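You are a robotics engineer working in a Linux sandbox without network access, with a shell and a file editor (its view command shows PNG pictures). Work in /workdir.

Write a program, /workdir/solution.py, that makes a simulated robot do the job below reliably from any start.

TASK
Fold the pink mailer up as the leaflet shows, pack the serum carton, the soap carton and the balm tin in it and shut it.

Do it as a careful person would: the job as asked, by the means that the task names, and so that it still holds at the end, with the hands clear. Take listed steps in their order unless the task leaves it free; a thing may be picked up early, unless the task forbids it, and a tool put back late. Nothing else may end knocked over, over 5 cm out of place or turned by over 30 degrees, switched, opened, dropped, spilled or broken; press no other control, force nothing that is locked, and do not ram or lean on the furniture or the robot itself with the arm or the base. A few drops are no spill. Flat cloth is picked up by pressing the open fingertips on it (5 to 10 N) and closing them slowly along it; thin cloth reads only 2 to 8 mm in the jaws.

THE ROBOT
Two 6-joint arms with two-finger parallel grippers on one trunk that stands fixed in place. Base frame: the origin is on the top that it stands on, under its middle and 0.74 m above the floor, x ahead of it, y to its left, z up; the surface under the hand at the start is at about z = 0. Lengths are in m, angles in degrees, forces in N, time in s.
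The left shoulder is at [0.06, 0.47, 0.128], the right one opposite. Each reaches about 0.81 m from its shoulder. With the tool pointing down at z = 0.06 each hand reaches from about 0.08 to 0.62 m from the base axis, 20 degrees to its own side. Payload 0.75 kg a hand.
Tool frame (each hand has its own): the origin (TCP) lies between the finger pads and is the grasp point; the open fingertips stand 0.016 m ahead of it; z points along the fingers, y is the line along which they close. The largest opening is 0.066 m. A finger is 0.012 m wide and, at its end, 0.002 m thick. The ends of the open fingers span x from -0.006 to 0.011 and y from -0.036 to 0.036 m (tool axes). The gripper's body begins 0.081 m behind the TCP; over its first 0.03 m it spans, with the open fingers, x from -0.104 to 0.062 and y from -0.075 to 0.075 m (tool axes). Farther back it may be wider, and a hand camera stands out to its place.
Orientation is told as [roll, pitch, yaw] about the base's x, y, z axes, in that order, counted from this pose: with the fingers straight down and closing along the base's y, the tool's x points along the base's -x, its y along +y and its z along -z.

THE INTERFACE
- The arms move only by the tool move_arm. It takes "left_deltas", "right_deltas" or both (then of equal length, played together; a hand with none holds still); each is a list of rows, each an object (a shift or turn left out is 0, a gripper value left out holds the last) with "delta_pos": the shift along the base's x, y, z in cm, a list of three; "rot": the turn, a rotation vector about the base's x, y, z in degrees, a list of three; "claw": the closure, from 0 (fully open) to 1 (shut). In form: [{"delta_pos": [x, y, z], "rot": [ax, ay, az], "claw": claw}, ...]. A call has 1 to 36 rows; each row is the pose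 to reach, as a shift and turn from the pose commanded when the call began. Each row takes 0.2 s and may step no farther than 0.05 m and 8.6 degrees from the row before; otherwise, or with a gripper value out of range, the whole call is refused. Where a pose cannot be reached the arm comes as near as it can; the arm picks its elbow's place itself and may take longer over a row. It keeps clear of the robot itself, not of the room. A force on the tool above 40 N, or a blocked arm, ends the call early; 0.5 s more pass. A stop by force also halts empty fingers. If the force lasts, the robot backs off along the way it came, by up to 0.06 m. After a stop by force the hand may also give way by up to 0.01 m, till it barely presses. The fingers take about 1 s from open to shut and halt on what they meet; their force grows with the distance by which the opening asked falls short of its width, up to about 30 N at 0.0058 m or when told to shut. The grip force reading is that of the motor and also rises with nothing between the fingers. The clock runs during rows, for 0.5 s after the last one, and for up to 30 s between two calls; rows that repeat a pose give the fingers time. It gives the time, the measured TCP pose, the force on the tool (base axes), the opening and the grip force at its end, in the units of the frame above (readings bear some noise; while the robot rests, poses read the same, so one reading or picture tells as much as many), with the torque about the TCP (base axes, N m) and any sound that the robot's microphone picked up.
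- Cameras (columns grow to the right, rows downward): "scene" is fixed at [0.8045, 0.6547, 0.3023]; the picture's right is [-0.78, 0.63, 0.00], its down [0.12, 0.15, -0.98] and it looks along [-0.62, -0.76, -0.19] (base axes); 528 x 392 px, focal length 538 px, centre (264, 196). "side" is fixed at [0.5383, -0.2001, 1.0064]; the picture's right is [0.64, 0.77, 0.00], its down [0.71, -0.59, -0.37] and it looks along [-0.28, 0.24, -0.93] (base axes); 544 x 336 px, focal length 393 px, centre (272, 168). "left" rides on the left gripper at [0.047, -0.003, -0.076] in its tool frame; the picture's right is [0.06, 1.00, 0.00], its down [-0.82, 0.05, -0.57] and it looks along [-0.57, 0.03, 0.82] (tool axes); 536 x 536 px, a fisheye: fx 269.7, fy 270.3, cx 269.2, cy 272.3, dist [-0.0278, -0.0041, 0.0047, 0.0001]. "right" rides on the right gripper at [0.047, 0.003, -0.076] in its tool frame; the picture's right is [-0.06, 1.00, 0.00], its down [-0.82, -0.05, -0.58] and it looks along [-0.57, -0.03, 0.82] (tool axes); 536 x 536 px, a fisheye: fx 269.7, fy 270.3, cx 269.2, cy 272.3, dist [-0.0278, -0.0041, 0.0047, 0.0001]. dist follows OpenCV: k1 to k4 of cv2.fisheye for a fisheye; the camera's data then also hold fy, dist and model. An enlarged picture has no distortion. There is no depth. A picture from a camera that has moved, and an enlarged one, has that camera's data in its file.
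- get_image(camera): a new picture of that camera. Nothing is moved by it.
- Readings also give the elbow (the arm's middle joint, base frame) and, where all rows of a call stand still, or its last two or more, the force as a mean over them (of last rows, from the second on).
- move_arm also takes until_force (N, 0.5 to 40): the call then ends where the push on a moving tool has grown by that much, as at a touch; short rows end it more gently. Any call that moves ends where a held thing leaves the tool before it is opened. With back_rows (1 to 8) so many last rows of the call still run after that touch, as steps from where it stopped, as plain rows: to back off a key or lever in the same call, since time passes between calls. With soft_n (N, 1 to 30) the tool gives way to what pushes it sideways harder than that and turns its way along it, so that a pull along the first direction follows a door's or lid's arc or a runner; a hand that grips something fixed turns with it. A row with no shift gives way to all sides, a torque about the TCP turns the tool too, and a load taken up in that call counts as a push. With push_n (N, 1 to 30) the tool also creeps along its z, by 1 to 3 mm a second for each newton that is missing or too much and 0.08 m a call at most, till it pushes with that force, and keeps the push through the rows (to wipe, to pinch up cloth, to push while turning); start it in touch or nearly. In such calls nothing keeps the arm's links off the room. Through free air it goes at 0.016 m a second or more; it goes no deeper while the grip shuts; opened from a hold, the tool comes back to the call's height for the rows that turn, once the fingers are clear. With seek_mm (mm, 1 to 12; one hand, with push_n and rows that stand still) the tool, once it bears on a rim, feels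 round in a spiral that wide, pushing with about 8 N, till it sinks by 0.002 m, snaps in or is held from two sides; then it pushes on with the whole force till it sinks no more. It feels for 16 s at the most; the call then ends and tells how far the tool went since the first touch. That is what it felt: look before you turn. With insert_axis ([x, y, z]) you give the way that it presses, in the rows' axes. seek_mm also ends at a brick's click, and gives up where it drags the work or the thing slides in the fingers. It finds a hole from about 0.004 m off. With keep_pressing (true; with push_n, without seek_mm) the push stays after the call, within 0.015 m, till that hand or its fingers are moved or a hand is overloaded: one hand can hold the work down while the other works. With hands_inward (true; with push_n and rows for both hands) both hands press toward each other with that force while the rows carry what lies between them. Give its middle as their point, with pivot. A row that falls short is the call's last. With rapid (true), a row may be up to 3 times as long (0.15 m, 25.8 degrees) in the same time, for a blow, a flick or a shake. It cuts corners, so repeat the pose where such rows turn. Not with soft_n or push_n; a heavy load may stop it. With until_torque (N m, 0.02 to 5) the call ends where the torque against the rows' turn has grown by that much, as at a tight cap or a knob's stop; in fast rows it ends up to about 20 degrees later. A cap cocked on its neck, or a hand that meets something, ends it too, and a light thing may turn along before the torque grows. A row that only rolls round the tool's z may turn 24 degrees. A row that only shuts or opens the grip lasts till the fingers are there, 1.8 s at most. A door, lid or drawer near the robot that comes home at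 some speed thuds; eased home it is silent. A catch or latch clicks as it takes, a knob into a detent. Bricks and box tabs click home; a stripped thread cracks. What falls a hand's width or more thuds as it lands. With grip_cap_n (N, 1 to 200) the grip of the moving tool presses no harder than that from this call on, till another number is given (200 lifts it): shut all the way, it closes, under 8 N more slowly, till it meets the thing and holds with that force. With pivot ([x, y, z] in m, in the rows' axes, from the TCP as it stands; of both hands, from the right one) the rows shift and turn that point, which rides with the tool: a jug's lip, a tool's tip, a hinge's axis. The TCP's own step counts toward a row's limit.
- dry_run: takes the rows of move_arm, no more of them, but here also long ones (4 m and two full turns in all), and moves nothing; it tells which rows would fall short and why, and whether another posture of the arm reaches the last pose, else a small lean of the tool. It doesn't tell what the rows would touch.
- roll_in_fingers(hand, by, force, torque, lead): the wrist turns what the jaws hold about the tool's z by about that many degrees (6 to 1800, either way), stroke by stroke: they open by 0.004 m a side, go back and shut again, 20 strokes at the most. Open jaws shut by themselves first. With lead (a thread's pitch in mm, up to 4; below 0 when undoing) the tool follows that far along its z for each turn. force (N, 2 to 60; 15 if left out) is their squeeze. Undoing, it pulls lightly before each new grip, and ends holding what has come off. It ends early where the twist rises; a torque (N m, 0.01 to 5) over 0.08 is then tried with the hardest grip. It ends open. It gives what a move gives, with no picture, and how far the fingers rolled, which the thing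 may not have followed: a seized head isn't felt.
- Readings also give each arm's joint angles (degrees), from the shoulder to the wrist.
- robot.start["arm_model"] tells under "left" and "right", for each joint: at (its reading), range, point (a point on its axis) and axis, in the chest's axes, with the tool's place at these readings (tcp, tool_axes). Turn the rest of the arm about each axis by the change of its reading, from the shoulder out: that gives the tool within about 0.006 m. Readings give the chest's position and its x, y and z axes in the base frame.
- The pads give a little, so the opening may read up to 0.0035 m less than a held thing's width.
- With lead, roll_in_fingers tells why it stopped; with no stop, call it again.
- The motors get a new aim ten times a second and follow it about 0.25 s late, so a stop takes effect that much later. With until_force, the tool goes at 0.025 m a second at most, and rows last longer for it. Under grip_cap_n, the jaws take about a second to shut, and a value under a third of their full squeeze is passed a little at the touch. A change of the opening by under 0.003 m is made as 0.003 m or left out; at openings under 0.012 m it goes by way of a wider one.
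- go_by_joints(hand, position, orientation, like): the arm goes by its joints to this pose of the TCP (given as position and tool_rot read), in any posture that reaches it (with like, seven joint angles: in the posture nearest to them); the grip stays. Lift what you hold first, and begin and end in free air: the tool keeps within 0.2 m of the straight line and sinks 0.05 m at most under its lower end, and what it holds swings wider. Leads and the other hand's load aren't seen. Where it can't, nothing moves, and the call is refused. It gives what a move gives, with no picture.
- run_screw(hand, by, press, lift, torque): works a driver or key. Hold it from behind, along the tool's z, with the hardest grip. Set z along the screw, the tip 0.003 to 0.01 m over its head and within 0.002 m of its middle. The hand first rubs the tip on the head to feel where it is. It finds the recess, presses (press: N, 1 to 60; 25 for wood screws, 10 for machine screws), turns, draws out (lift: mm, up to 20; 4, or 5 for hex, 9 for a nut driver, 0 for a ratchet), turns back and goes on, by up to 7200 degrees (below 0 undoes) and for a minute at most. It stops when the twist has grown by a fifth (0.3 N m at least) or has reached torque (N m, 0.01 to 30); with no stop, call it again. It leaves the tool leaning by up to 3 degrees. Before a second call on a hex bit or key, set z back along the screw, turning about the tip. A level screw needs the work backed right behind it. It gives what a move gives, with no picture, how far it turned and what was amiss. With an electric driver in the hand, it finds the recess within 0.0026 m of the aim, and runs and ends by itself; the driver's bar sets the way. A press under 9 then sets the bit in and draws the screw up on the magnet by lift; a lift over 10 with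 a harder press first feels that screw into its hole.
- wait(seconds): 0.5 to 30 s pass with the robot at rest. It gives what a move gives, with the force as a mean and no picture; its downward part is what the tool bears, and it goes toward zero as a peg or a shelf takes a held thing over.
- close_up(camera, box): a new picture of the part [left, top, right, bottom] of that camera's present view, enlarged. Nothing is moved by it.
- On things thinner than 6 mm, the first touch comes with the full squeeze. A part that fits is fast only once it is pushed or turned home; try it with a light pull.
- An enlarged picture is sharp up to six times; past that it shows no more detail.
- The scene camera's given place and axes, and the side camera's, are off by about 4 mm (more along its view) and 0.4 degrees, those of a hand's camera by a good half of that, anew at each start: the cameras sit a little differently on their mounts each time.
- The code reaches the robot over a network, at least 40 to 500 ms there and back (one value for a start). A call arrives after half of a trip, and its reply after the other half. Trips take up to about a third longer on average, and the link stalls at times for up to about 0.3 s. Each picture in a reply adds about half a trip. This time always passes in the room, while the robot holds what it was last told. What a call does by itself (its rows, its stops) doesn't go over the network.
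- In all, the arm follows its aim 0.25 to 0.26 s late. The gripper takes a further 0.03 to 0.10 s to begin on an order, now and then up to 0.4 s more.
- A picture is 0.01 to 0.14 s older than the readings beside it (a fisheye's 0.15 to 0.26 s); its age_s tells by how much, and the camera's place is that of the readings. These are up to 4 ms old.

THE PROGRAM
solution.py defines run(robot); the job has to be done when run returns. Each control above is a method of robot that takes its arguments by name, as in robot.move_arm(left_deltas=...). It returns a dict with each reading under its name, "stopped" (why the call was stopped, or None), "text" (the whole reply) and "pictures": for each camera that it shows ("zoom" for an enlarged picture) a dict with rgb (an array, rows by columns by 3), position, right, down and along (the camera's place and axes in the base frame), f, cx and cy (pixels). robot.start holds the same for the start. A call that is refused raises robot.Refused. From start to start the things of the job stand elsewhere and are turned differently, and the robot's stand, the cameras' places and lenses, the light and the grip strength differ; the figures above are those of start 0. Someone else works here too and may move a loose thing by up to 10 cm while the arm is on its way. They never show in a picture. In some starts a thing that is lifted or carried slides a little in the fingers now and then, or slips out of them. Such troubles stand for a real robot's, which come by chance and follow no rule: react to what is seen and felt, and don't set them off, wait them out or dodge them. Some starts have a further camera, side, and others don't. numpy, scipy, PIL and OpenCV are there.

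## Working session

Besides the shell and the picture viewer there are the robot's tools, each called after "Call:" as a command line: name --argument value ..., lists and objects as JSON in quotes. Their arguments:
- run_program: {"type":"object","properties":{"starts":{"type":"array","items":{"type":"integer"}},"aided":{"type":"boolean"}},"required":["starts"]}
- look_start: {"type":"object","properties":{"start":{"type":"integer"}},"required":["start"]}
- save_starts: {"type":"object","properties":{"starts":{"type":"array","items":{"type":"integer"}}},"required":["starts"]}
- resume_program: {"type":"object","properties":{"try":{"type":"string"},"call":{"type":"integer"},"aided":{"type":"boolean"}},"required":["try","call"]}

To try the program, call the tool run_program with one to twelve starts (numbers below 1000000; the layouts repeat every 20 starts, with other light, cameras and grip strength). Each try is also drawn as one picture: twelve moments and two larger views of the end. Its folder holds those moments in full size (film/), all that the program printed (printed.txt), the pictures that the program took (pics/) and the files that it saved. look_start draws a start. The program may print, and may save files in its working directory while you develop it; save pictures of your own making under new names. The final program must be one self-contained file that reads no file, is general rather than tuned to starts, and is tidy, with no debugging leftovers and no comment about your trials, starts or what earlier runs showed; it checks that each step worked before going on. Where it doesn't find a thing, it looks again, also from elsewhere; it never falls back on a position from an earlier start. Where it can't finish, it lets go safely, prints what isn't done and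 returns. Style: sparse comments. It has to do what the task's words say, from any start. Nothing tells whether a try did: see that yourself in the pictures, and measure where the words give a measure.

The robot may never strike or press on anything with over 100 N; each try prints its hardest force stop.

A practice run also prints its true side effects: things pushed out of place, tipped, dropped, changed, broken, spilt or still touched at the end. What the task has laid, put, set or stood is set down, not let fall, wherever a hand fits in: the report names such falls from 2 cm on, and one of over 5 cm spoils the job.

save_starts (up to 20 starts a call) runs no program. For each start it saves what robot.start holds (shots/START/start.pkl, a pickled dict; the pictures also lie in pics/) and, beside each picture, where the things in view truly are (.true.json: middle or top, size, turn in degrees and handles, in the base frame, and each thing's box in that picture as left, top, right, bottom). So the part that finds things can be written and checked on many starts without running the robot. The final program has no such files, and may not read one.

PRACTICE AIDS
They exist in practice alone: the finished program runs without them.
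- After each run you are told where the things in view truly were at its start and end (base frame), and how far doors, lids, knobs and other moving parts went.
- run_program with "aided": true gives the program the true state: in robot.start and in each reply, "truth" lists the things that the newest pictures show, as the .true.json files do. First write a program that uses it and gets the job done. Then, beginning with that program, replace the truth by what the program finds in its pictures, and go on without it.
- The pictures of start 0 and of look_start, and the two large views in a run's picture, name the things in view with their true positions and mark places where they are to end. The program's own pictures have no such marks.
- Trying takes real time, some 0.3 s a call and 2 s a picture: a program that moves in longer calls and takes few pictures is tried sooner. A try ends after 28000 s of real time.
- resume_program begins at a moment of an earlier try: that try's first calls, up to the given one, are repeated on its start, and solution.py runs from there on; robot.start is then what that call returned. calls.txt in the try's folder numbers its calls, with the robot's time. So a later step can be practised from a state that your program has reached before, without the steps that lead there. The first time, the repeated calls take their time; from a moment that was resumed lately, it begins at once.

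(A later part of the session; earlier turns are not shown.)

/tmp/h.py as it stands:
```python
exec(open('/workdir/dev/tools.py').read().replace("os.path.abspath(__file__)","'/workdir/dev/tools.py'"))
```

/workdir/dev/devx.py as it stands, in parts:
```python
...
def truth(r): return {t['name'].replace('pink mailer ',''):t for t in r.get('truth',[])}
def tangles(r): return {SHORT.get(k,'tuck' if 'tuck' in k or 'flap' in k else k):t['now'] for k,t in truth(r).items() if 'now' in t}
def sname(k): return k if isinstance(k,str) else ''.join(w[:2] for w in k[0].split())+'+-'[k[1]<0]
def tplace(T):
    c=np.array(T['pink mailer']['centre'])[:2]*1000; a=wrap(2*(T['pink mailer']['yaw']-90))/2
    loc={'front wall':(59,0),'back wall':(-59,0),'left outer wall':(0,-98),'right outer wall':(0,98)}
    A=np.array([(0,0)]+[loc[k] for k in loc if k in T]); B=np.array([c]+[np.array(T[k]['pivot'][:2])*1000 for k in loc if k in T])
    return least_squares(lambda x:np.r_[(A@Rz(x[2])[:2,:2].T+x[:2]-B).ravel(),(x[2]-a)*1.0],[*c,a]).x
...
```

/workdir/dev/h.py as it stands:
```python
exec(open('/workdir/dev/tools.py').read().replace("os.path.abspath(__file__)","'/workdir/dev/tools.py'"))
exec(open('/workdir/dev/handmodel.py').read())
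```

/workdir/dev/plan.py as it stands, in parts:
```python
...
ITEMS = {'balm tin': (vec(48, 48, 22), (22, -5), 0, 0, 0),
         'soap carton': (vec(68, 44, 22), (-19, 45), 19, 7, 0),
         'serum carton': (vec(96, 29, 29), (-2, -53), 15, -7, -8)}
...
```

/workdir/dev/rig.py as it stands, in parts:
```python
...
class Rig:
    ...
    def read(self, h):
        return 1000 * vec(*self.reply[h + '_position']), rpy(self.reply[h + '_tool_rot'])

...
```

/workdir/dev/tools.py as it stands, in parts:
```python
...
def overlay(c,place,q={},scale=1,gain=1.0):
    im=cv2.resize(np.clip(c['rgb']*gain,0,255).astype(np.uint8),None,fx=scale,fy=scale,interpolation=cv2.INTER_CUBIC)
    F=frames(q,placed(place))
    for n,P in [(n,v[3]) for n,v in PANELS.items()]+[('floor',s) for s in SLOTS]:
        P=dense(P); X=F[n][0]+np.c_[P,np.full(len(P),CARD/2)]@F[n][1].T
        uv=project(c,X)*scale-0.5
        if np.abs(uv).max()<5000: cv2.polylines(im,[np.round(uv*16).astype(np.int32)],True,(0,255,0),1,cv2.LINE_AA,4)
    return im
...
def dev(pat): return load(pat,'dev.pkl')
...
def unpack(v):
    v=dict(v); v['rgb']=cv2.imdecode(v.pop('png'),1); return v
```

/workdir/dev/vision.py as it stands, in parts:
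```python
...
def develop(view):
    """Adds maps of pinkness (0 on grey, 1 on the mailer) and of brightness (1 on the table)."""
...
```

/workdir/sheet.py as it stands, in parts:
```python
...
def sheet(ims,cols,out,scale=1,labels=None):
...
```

```bash
cd /workdir; cat > /tmp/a.py <<'E'
exec(open('/workdir/dev/h.py').read())
for s in (24,29,26,31):
    d=dev('065_start%d'%s); last={}
    print('==',s,'gauge',d['gauge'])
    for i,e in enumerate(d['log'],1):
        T=truth(e['reply']); st='/'.join(f for f,_ in e['stack'] if f not in('dev_run','_call','do'))
        for k in ITEMS:
            if k in T:
                c=np.r_[1000*np.array(T[k]['centre']),T[k]['yaw']]
                if k not in last or abs(c-last[k]).max()>1.5: print(i,round(e['reply'].get('t',0)),st[-30:],k,c.round(1))
                last[k]=c
        if s in(24,29) and st.startswith('pack') and 'left_deltas' in e['args'] and 'settle' not in st and i<d['marks']['pack_soap']['calls']:
            print('   ',i,round(e['reply']['t']),st,e['pose']['left'][0].round(),round(1000*e['reply']['left_grip_width'],1),np.round(e['reply']['left_wrist_force']),e['reply']['stopped'] or '')
E
python3 /tmp/a.py; ./tr "'065_start35',0,9999,only='crease_side',full=False" | grep -v "settle\|rise\|land" | sed 's/|L.*w8\.[0-9]//' | grep "=\|STOP\|CLICK" | cut -c1-200 | head -30
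```

```text
== 24 gauge [-6.5  0.  -0.1]
1 2 calibrate/jump balm tin [341. 213.  20.  85.]
1 2 calibrate/jump soap carton [268. 228.  20.  81.]
1 2 calibrate/jump serum carton [198. 230.  24.  88.]
    357 620 pack [334. 213. 108.] 65.9 [-2.  1. -1.] 
361 623 pack balm tin [324. 189.  20.  85.]
    361 623 pack [335. 213.  37.] 65.9 [ 0. -1.  1.] 
    362 624 pack [334. 213.  18.] 65.9 [ 0. -0.  1.] 
363 626 pack balm tin [325. 186.  20.  81.]
    363 626 pack [333. 213.  17.] 0.0 [-0. -0.  1.] 
    364 628 pack [334. 213.  98.] 0.0 [ 0. -0. -2.] 
    365 632 pack [271. -11.  99.] 0.0 [-1.  3. -0.] 
    369 635 pack [262. -21.  43.] 0.0 [ 0. -0.  1.] 
    373 639 pack [263. -21.  12.] 0.0 [ 0. -1.  2.] 
    374 641 pack [263. -20.  12.] 53.4 [-0.  1.  1.] 
    375 643 pack [280.  -5. 106.] 53.4 [-0.  1. -1.] 
    376 644 pack/see/rise [278.  -5. 133.] 53.4 [-2.  2. -0.] 
    377 647 pack/see [264. 149. 159.] 65.9 [ 0. -1.  0.] 
392 663 pack soap carton [269. 228.  99.  81.]
393 668 pack soap carton [236.  38. 101.   1.]
397 671 pack soap carton [226.  27.  47.   1.]
398 672 pack/settle soap carton [226.  29.  45.   1.]
399 673 pack/settle soap carton [229.  28.  47.   1.]
401 675 pack soap carton [228.  28.  17.   1.]
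402 677 pack soap carton [228.  28.  14.   1.]
420 698 pack serum carton [199. 229.  93.  88.]
421 703 pack serum carton [252. -57.  93.  -1.]
425 706 pack serum carton [243. -69.  39.  -1.]
426 707 pack/settle serum carton [245. -71.  37.  -1.]
427 708 pack/settle serum carton [245. -67.  33.  -1.]
428 708 pack/settle serum carton [245. -68.  37.  -1.]
429 710 pack serum carton [242. -72.  20.   1.]
430 712 pack serum carton [244. -68.  18.   1.]
431 714 pack serum carton [244. -66.  18.   0.]
444 738 fold_tuck/crease_tuck soap carton [227.  30.  14.   1.]
444 738 fold_tuck/crease_tuck serum carton [242. -64.  18.   0.]
453 758 fold_wing/pinch_wing/against serum carton [244. -62.  18.   0.]
496 845 shut/shut_lid/both soap carton [236.  32.  14.   2.]
496 845 shut/shut_lid/both serum carton [253. -62.  18.   1.]
== 29 gauge [-1.7 -0.5 -0. ]
1 2 calibrate/jump balm tin [341. 223.  20.  89.]
1 2 calibrate/jump soap carton [267. 233.  20.  85.]
1 2 calibrate/jump serum carton [197. 230.  24.  92.]
    356 735 pack [340. 222. 109.] 65.8 [-3.  1. -1.] 
360 739 pack balm tin [343. 261.  20.  90.]
    360 739 pack [340. 223.  38.] 65.8 [1. 0. 1.] 
    364 744 pack [338. 223.  18.] 65.8 [-0. -0.  1.] 
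    365 746 pack [338. 223.  17.] 0.0 [-0.  0. -0.] 
    366 749 pack [338. 223.  97.] 0.0 [ 0.  0. -2.] 
    367 754 pack [271. -12.  97.] 0.0 [-1.  2. -0.] 
    371 758 pack [259. -22.  42.] 0.0 [ 1. -1.  1.] 
    372 760 pack [259. -23.  12.] 0.0 [0. 0. 2.] 
    373 762 pack [257. -22.  10.] 53.5 [ 1. -1. -1.] 
    374 764 pack [273.  -7. 106.] 53.5 [-0. -0. -1.] 
    375 766 pack/see/rise [273.  -6. 130.] 53.5 [-0.  1. -1.] 
    376 769 pack/see [262. 147. 160.] 63.3 [ 0. -2.  0.] 
389 787 pack soap carton [264. 232.  20.  85.]
390 789 pack soap carton [267. 232. 100.  85.]
391 795 pack soap carton [230.  37. 104.   0.]
395 799 pack soap carton [219.  27.  49.   0.]
397 802 pack soap carton [218.  29.  17.   0.]
398 804 pack soap carton [218.  29.  14.   0.]
414 830 pack serum carton [197. 230. 104.  92.]
415 835 pack serum carton [244. -56. 103.   0.]
419 839 pack serum carton [235. -67.  49.   0.]
420 840 pack/settle serum carton [236. -69.  49.   0.]
421 841 pack/settle serum carton [235. -67.  48.   0.]
422 842 pack/settle serum carton [237. -66.  46.   0.]
423 844 pack serum carton [237. -66.  19.   0.]
424 846 pack serum carton [237. -68.  18.   0.]
438 877 fold_tuck/crease_tuck serum carton [236. -66.  18.   0.]
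474 959 fold_wing/pinch_wing/against serum carton [234. -68.  18.  -1.]
492 1002 shut/shut_lid/both soap carton [224.  29.  14.  -2.]
492 1002 shut/shut_lid/both serum carton [239. -69.  18.  -3.]
== 26 gauge [-1.9 -1.7 -1. ]
1 2 calibrate/jump balm tin [336. 196.  20.  73.]
1 2 calibrate/jump soap carton [268. 225.  20.  69.]
1 2 calibrate/jump serum carton [200. 242.  24.  76.]
359 683 pack balm tin [334. 197.  20.  74.]
360 685 pack balm tin [334. 198.  98.  74.]
361 689 pack balm tin [271.  -7.  98.   3.]
365 692 pack balm tin [261. -18.  44.   4.]
366 693 pack/settle balm tin [264. -17.  44.   4.]
369 698 pack balm tin [262. -15.  14.   4.]
388 724 pack soap carton [267. 227. 100.  69.]
389 730 pack soap carton [230.  43.  99.   0.]
393 733 pack soap carton [221.  29.  46.   1.]
394 734 pack/settle soap carton [223.  33.  43.   1.]
396 736 pack/settle soap carton [224.  30.  47.   1.]
397 738 pack soap carton [223.  32.  17.   1.]
398 740 pack soap carton [223.  32.  14.   1.]
412 759 pack serum carton [196. 243.  23.  75.]
413 761 pack serum carton [197. 244. 104.  75.]
414 766 pack serum carton [247. -51. 104.  -1.]
418 769 pack serum carton [240. -65.  49.  -1.]
419 770 pack/settle serum carton [240. -63.  44.   0.]
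420 771 pack/settle serum carton [241. -63.  46.  -1.]
421 772 pack/settle serum carton [241. -63.  48.   0.]
422 774 pack serum carton [242. -63.  20.   0.]
423 776 pack serum carton [241. -64.  18.  -1.]
471 882 fold_wing/pinch_wing/against soap carton [223.  31.  14.   1.]
489 924 shut/shut_lid/both balm tin [269. -17.  14.   2.]
489 924 shut/shut_lid/both soap carton [231.  32.  14.  -1.]
489 924 shut/shut_lid/both serum carton [246. -65.  18.  -3.]
== 31 gauge [-2.2 -1.7  0.4]
1 2 calibrate/jump balm tin [343. 195.  20.  72.]
1 2 calibrate/jump soap carton [275. 225.  20.  68.]
1 2 calibrate/jump serum carton [207. 242.  24.  75.]
358 570 pack balm tin [345. 194.  20.  73.]
359 572 pack balm tin [344. 196.  99.  73.]
360 576 pack balm tin [270. -11.  96.   2.]
364 578 pack balm tin [260. -21.  43.   2.]
365 578 pack/settle balm tin [260. -21.  40.   2.]
366 579 pack/settle balm tin [262. -20.  41.   3.]
368 582 pack balm tin [262. -22.  14.   2.]
386 600 pack soap carton [273. 226.  20.  68.]
387 602 pack soap carton [275. 227.  98.  68.]
388 607 pack soap carton [229.  38. 103.  -1.]
392 609 pack soap carton [220.  27.  47.  -1.]
395 611 pack/settle soap carton [222.  27.  50.  -1.]
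396 613 pack soap carton [221.  28.  19.  -1.]
397 614 pack soap carton [221.  29.  14.  -1.]
415 633 pack serum carton [208. 242. 101.  75.]
416 637 pack serum carton [244. -57. 102.   0.]
420 639 pack serum carton [235. -68.  48.   0.]
422 641 pack/settle serum carton [235. -68.  45.   0.]
423 641 pack/settle serum carton [236. -66.  47.   0.]
424 643 pack serum carton [236. -67.  22.   0.]
425 644 pack serum carton [236. -68.  18.  -1.]
491 770 shut/shut_lid/both balm tin [267. -23.  14.  -1.]
491 770 shut/shut_lid/both soap carton [228.  28.  14.  -3.]
491 770 shut/shut_lid/both serum carton [239. -70.  18.  -4.]
201 crease_side/raise_side/along_side:592 |L [5 57 114] d[-2.8 -0.6 -1.8] F[-2 2 0] P[0 -2 -1] w40.1 |R [-23 -38 4] d[0. -0.3 0.1] F[0 -1 32] P[0 2 -24] w0.0 ou+=15
216 crease_side/raise_side:718 |L [9 214 23] d[0.8 -0.4 1.2] F[0 0 1] P[0 0 0] w40.4 in+=26 ou+=8
217 crease_side/raise_side/along_side:592 |L [6 57 114] d[-1.6 -0.3 -1.3] F[0 3 0] P[0 -2 -1] w40.4 |R [-23 -38 4] d[0. -0.4 0.1] F[0 -2 30] P[0 2 -24] w0.0 in+=57 to+=9 ou+=75
218 crease_side/raise_side/along_side:592 |L [9 159 81] d[0.5 -1.3 -0. ] F[1 -2 0] P[0 0 0] w64.9 |R [-23 -38 4] d[0. -0.4 0. ] F[-1 -2 32] P[0 0 -24] w0.0 in+=31 to+=1 ou+=34
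222 crease_side/crease_top/along_side:592 |L [6 68 97] d[-1.5 0.2 0. ] F[-1 4 1] P[0 -3 -1] w64.9 |R [-23 -38 4] d[0. -0.3 0.1] F[-1 -3 30] P[0 2 -24] w0.0 ou+=90
223 crease_side/crease_top/along_side:592 |L [5 58 77] d[-2.9 0.4 -12.4] F[0 1 11] P[0 -4 -14] w63.8 |R [-23 -38 4] d[0. -0.3 0. ] F[0 -4 32] P[0 3 -24] w0.0 to+=76 in+=55 ou+=86 frea+=89
224 crease_side/crease_top/along_side:592 |L [5 54 66] d[-2.7 1. -3.6] F[-2 -9 17] P[0 9 -12] w63.7 |R [-22 -38 4] d[0.2 -0.3 -0.1] F[-1 6 33] P[0 -7 -24] w0.0 to+=84 in+=59 ou+=88
225 crease_side/crease_top/along_side:592 |L [5 125 67] d[-2.6 0.4 -1.5] F[1 -2 0] P[0 0 0] w66.0 |R [-23 -38 4] d[0. -0.3 0.1] F[0 1 27] P[0 0 -24] w0.0 in+=32 to+=47 ou+=37
319 crease_side/raise_side/along_side:592  |R [8 -58 116] d[0.3 0. -0.1] F[-2 -2 0] P[0 2 -1] w39.9 in-=42 to-=7 ou-=84
320 crease_side/raise_side/along_side:592  |R [9 -159 81] d[0.6 0.6 0.8] F[-1 -1 1] P[0 0 0] w66.0 in-=27 to-=1 ou-=39
322 crease_side/crease_top/along_side:592  |R [8 -67 96] d[0.2 0.6 -1.1] F[-2 -4 0] P[0 3 -1] w66.0 in-=31 to-=5 ou-=90 baea-=90
323 crease_side/crease_top/along_side:592  |R [6 -56 82] d[-2.3 1.6 -7.1] F[1 0 7] P[0 4 -14] w65.5 in-=52 to-=66
324 crease_side/crease_top/along_side:592  |R [5 -54 67] d[-2.6 -1.5 -2.7] F[-4 7 16] P[0 -9 -12] w64.0 in-=68 to-=75 ou-=87
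325 crease_side/crease_top/along_side:592  |R [8 -124 69] d[-0.2 0.7 0.6] F[0 0 2] P[0 0 0] w66.0 in-=39 to-=46 ou-=30
326 crease_side/crease_top:731 |R [9 -184 138] d[0.6 0.5 0. ] F[0 0 -1] P[0 0 0] w66.0 in-=36 to-=41
331 crease_side/raise_side:717 |R [9 -214 83] d[0.8 0.4 1. ] F[1 0 1] P[0 0 0] w40.3 ou-=37
335 crease_side/crease_top:725 |R [9 -138 56] d[1.1 0.7 1.1] F[0 0 2] P[0 0 0] w63.6 to-=55 in-=47 ou-=42
338 crease_side/crease_top/along_side:592  |R [7 -66 95] d[-1.1 2. -1.2] F[-1 -1 1] P[0 3 -1] w63.5 in-=37 to-=46 ou-=73
339 crease_side/crease_top/along_side:592  |R [1 -57 80] d[-7.3 1.1 -9.8] F[-2 0 8] P[0 4 -14] w65.5 M[-5.3 -5. -0.2] in-=55 to-=62 ou-=75
340 crease_side/crease_top/along_side:592  |R [2 -53 69] d[-6.4 -0.2 0. ] F[-8 6 23] P[0 -9 -12] w63.9 M[-4.7 -5. -0.2] in-=84 to-=39 ou-=79
341 crease_side/crease_top/along_side:592  |R [9 -126 68] d[1.2 -0.7 -0.1] F[0 -1 0] P[0 0 0] w66.0 M[-3. -2. 0.] in-=46 to-=41 frea-=88 ou-=37 baea-=88
351 crease_side/crease_top:725 |R [9 -138 56] d[0.6 0.6 0.2] F[0 0 1] P[0 0 0] w66.0 to-=49 in-=55 ou-=40
354 crease_side/crease_top/along_side:592  |R [7 -66 97] d[-0.8 2.4 0.2] F[-2 -1 0] P[0 3 -1] w66.0 in-=47 to-=44 ou-=66
355 crease_side/crease_top/along_side:592  |R [2 -55 82] d[-6.1 2.6 -7.5] F[0 0 8] P[0 4 -14] w65.5 M[-3. -3. -0.6] in-=62 to-=55
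356 crease_side/crease_top/along_side:592  |R [3 -52 73] d[-4.8 0.9 4.1] F[-8 4 25] P[0 -9 -12] w63.9 M[-2.7 -2.9 -0.4] in-=74 to-=44 ou-=68
357 crease_side/crease_top/along_side:592  |R [9 -125 68] d[0.5 0.3 0.2] F[1 0 0] P[0 0 0] w66.0 in-=46 to-=41 ou-=37
367 crease_side/crease_top:725 |R [9 -139 56] d[1.4 -0.3 0.2] F[0 0 1] P[0 0 0] w66.0 to-=49 in-=55 ou-=39
370 crease_side/crease_top/along_side:592  |R [6 -65 97] d[-2.3 3. 0.3] F[-1 -2 0] P[0 3 -1] w66.0 in-=48 to-=45 ou-=64
371 crease_side/crease_top/along_side:592  |R [0 -54 83] d[-7.5 4. -6.7] F[-1 -1 8] P[0 4 -14] w65.6 in-=61 to-=56
372 crease_side/crease_top/along_side:592  |R [2 -50 74] d[-6.3 2.6 4.6] F[-8 3 28] P[0 -9 -12] w64.0 in-=74 to-=44 ou-=66
```

```bash
cd /workdir; for r in 065_start24 065_start26 065_start29 065_start31 064_start31 064_start25 064_start35 064_start33; do echo == $r; ./tr "'$r',0,9999,only='crease_top',full=False" | grep "along_side" | sed 's/|L[^|]*w8\.[0-9]//; s/|R[^|]*w0\.0//; s/crease_side.crease_top.along_side:592//' | awk 'NR%4!=1' | head -6| cut -c1-200 ; done
```

```text
== 065_start24
216  |L [7 57 78] d[-1.1 -0.9 -11.9] F[2 1 12] P[0 -4 -14] w64.7  to+=94 in+=38 ou+=88 frea+=90
217  |L [7 54 67] d[-1. 1.4 -1.9] F[-1 -3 20] P[0 9 -12] w64.4  to+=98 in+=48
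218  |L [8 123 67] d[0.4 -2. -1.5] F[1 -3 0] P[0 0 0] w65.9  in+=27 to+=56 ou+=43
311   |R [7 -56 84] d[-0.8 1.6 -5.8] F[1 0 8] P[0 4 -14] w65.5 in-=43 to-=66 baea-=94
312   |R [6 -56 67] d[-2.2 -3.2 -2.3] F[-5 4 19] P[0 -9 -12] w64.4 in+=99 to+=82 to-=99 in-=46 ou-=89 frea-=89 baea-=89
313   |R [9 -125 70] d[1.4 0.2 1.6] F[0 -1 1] P[0 0 0] w65.9 in-=25 to-=56 ou-=41
== 065_start26
216  |L [7 57 78] d[-0.9 -0.8 -11.9] F[1 1 11] P[0 -4 -14] w63.7  to+=92 in+=40 frea+=91
217  |L [7 54 68] d[-0.8 1.2 -1.4] F[-3 -2 23] P[0 9 -12] w64.3  to+=98 in+=49 frea+=89
218  |L [8 123 69] d[-0.3 -1.4 1.1] F[1 -3 0] P[0 0 0] w65.9  in+=30 to+=56 ou+=44 front=86
315   |R [6 -57 80] d[-2.2 0.8 -9.1] F[1 0 6] P[0 4 -14] w65.6 to-=86 in-=34 frea-=91 baea-=91
316   |R [5 -55 66] d[-3.1 -2.4 -3. ] F[-6 5 19] P[0 -9 -12] w64.3 to+=82 to-=99 in-=44 ou-=89 frea-=89 baea-=89
317   |R [7 -124 68] d[-0.7 0.6 0.3] F[0 0 0] P[0 0 0] w65.9 in-=22 to-=56 ou-=40
== 065_start29
215  |L [7 58 77] d[-1. -0.4 -12.6] F[1 1 11] P[0 -4 -14] w65.0  to+=98 in+=35 ou+=88 frea+=89
216  |L [7 55 67] d[-1.2 1.8 -1.9] F[-1 -2 19] P[0 9 -12] w64.1  in+=48
217  |L [6 124 65] d[-2.3 -0.9 -2.7] F[0 -3 0] P[0 0 0] w66.1  in+=32 to+=57 ou+=42
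310   |R [6 -57 82] d[-2.3 1. -7.6] F[2 0 7] P[0 4 -14] w64.4 to-=72 in-=42 frea-=92 baea-=92
311   |R [4 -56 66] d[-4.2 -3.3 -3.1] F[-6 4 19] P[0 -9 -12] w64.1 to-=99 in-=45 ou-=89 frea-=89 baea-=89
312   |R [7 -124 68] d[-0.6 1.2 0.1] F[1 -1 2] P[0 0 0] w66.1 in-=25 to-=56 ou-=39
== 065_start31
209  |L [8 58 77] d[0.1 0.1 -12.8] F[0 1 11] P[0 -4 -14] w63.9  to+=97 in+=35 ou+=89 frea+=91
210  |L [8 56 67] d[0.2 2.8 -2.2] F[-1 -4 20] P[0 9 -12] w64.5  in+=48
211  |L [7 124 67] d[-1. -1.1 -0.5] F[2 -4 0] P[0 0 0] w66.0  in+=30 to+=56 ou+=40 frea+=89
304   |R [6 -57 84] d[-2.4 0.9 -5.8] F[2 0 7] P[0 4 -14] w64.8 in-=42 to-=69
305   |R [6 -55 68] d[-2.4 -2.5 -1.1] F[-4 5 18] P[0 -9 -12] w63.9 to-=99 in-=46 ou-=89 frea-=89 baea-=89
306   |R [6 -122 68] d[-1.9 2.7 0.3] F[1 0 1] P[0 0 0] w65.7 in-=25 to-=56 ou-=40
== 064_start31
208  |L [6 57 84] d[-2. -1.4 -5.8] F[-1 6 17] P[0 -4 -14] w65.4  to+=74 frea+=114 front=85
209  |L [6 53 75] d[-2.2 0.6 5.7] F[-3 -1 23] P[0 9 -12] w64.5  to+=77
210  |L [6 122 68] d[-1.8 -3.3 0.3] F[2 -2 -1] P[0 0 0] w66.0  in+=24 to+=43 ou+=39 frea+=94
== 064_start25
202  |L [6 56 77] d[-1.7 -1.7 -12.2] F[1 -1 11] P[0 -4 -14] w64.9  to+=86 in+=45 ou+=87 frea+=89
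203  |L [7 53 66] d[-1.4 0.1 -3.3] F[-2 -5 18] P[0 9 -12] w64.0  to+=96 in+=49
204  |L [7 123 66] d[-1. -2.1 -1.6] F[1 -3 -1] P[0 0 0] w66.0  in+=33 to+=54 ou+=37
== 064_start35
217  |L [-6 61 59] d[-13.7 2.7 -30.5] F[-1 2 0] P[0 -4 -14] w63.5 
218  |L [19 74 31] d[10.9 21.2 -37.8] F[-2 3 0] P[0 9 -12] w63.5 
219  |L [8 122 67] d[0.3 -2.7 -0.6] F[2 -1 -1] P[0 0 0] w63.5 
233  |L [5 58 78] d[-2.6 0.1 -11.9] F[0 1 11] P[0 -4 -14] w64.9  to+=84 in+=48 ou+=87 frea+=89
234  |L [5 54 66] d[-2.5 1.1 -3.5] F[-4 -6 17] P[0 9 -12] w64.0  to+=99 in+=46 ou+=89
235  |L [8 124 68] d[-0. -1.3 0.5] F[1 -2 -1] P[0 0 0] w66.0  in+=31 to+=55 ou+=44
== 064_start33
238  |L [7 57 77] d[-1.1 -0.8 -12.7] F[2 1 9] P[0 -4 -14] w63.6  to+=92 in+=40 ou+=88 frea+=89
239  |L [7 54 67] d[-1. 0.7 -2.7] F[-2 -5 16] P[0 9 -12] w64.2  to+=99 in+=47
240  |L [8 124 68] d[0.2 -1.4 -0.3] F[3 -2 -1] P[0 0 0] w66.0  in+=28 to+=56 ou+=43
```

```bash
cd /workdir; cat > /tmp/a.py <<'E'
exec(open('/workdir/dev/h.py').read())
for s in (24,26,29,31,35):
    d=dev('065_start%d'%s); L=d['looks'][5]; print(s,len(d['looks']),[(v['name'],v['position'].round()) for v in L['views'][1:]])
d=dev('065_start26')
for i,L in enumerate(d['looks']): print(i,L['step'],L['hand'][0],[sname(n) for n in L['names']],end='; ')
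ims=[]
for i in (9,17,22):
    L=d['looks'][i]; A=tangles({'truth':L['truth'].values()}); pl=tplace(L['truth'])+L['gauge']
    for v in L['views'][:2]:
        v=develop(unpack(v))
        a=overlay(v,pl,A,1,1.2); b=np.dstack([np.clip(v['pink']*190,0,255),np.clip(v['light']*150,0,255)*.6,np.clip(v['light']*150,0,255)*.6]).astype(np.uint8)
        ims+=[a[:392,:528],b[:392,:528]]
sheet(ims,4,'/workdir/v/a.png',.9)
E
python3 /tmp/a.py
```

```text
24 43 [('scene', array([ 689., -782.,  334.])), ('side', array([ 451., -160., 1393.]))]
26 43 [('scene', array([ 714., 1478.,  620.])), ('side', array([ 407., -112., 1037.]))]
29 43 [('scene', array([1107., 1194.,  822.])), ('side', array([ 666., -278., 1316.]))]
31 42 [('scene', array([ 818., -615.,  430.])), ('side', array([ 424., -306.,  980.]))]
35 27 [('scene', array([ 735., 1054.,  532.])), ('side', array([ 443., -186., 1046.]))]
0 calibrate r []; 1 square r []; 2 lift_front r []; 3 lift_front r ['front']; 4 fold_front r ['front']; 5 lift_back_ear_right r []; 6 lift_back_ear_right r ['baea-']; 7 fold_back_ear_right r ['baea-']; 8 lift_back_ear_left l []; 9 lift_back_ear_left l ['baea+']; 10 lift_back_ear_left l ['baea+']; 11 fold_back_ear_left l ['baea+']; 12 fold_front_ear_left l []; 13 fold_front_ear_left l ['frea+', 'front']; 14 lift_side_left l ['in+']; 15 crease_side_left l ['ou+', 'to+', 'in+']; 16 close_side_left r ['back']; 17 close_side_left l ['back']; 18 close_side_left l ['ou+', 'to+', 'in+']; 19 close_side_left r ['ou+']; 20 fold_front_ear_right r []; 21 fold_front_ear_right r ['frea-', 'front']; 22 lift_side_right r ['in-']; 23 crease_side_right r ['ou-', 'to-', 'in-']; 24 close_side_right r ['ou-', 'to-', 'in-']; 25 close_side_right r ['ou-']; 26 bring_box l []; 27 pack_balm l ['balm tin']; 28 pack_balm l [];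 29 pack_balm l []; 30 pack_soap l ['soap carton']; 31 pack_soap l []; 32 pack_soap l []; 33 pack_serum l ['serum carton']; 34 pack_serum l []; 35 pack_serum l []; 36 fold_tuck r ['tuck']; 37 fold_wing_right r ['wi-']; 38 fold_wing_right l ['tuck']; 39 fold_wing_left l []; 40 fold_wing_left l ['wi+']; 41 fold_wing_left r ['tuck']; 42 shut r ['lid']; 
```

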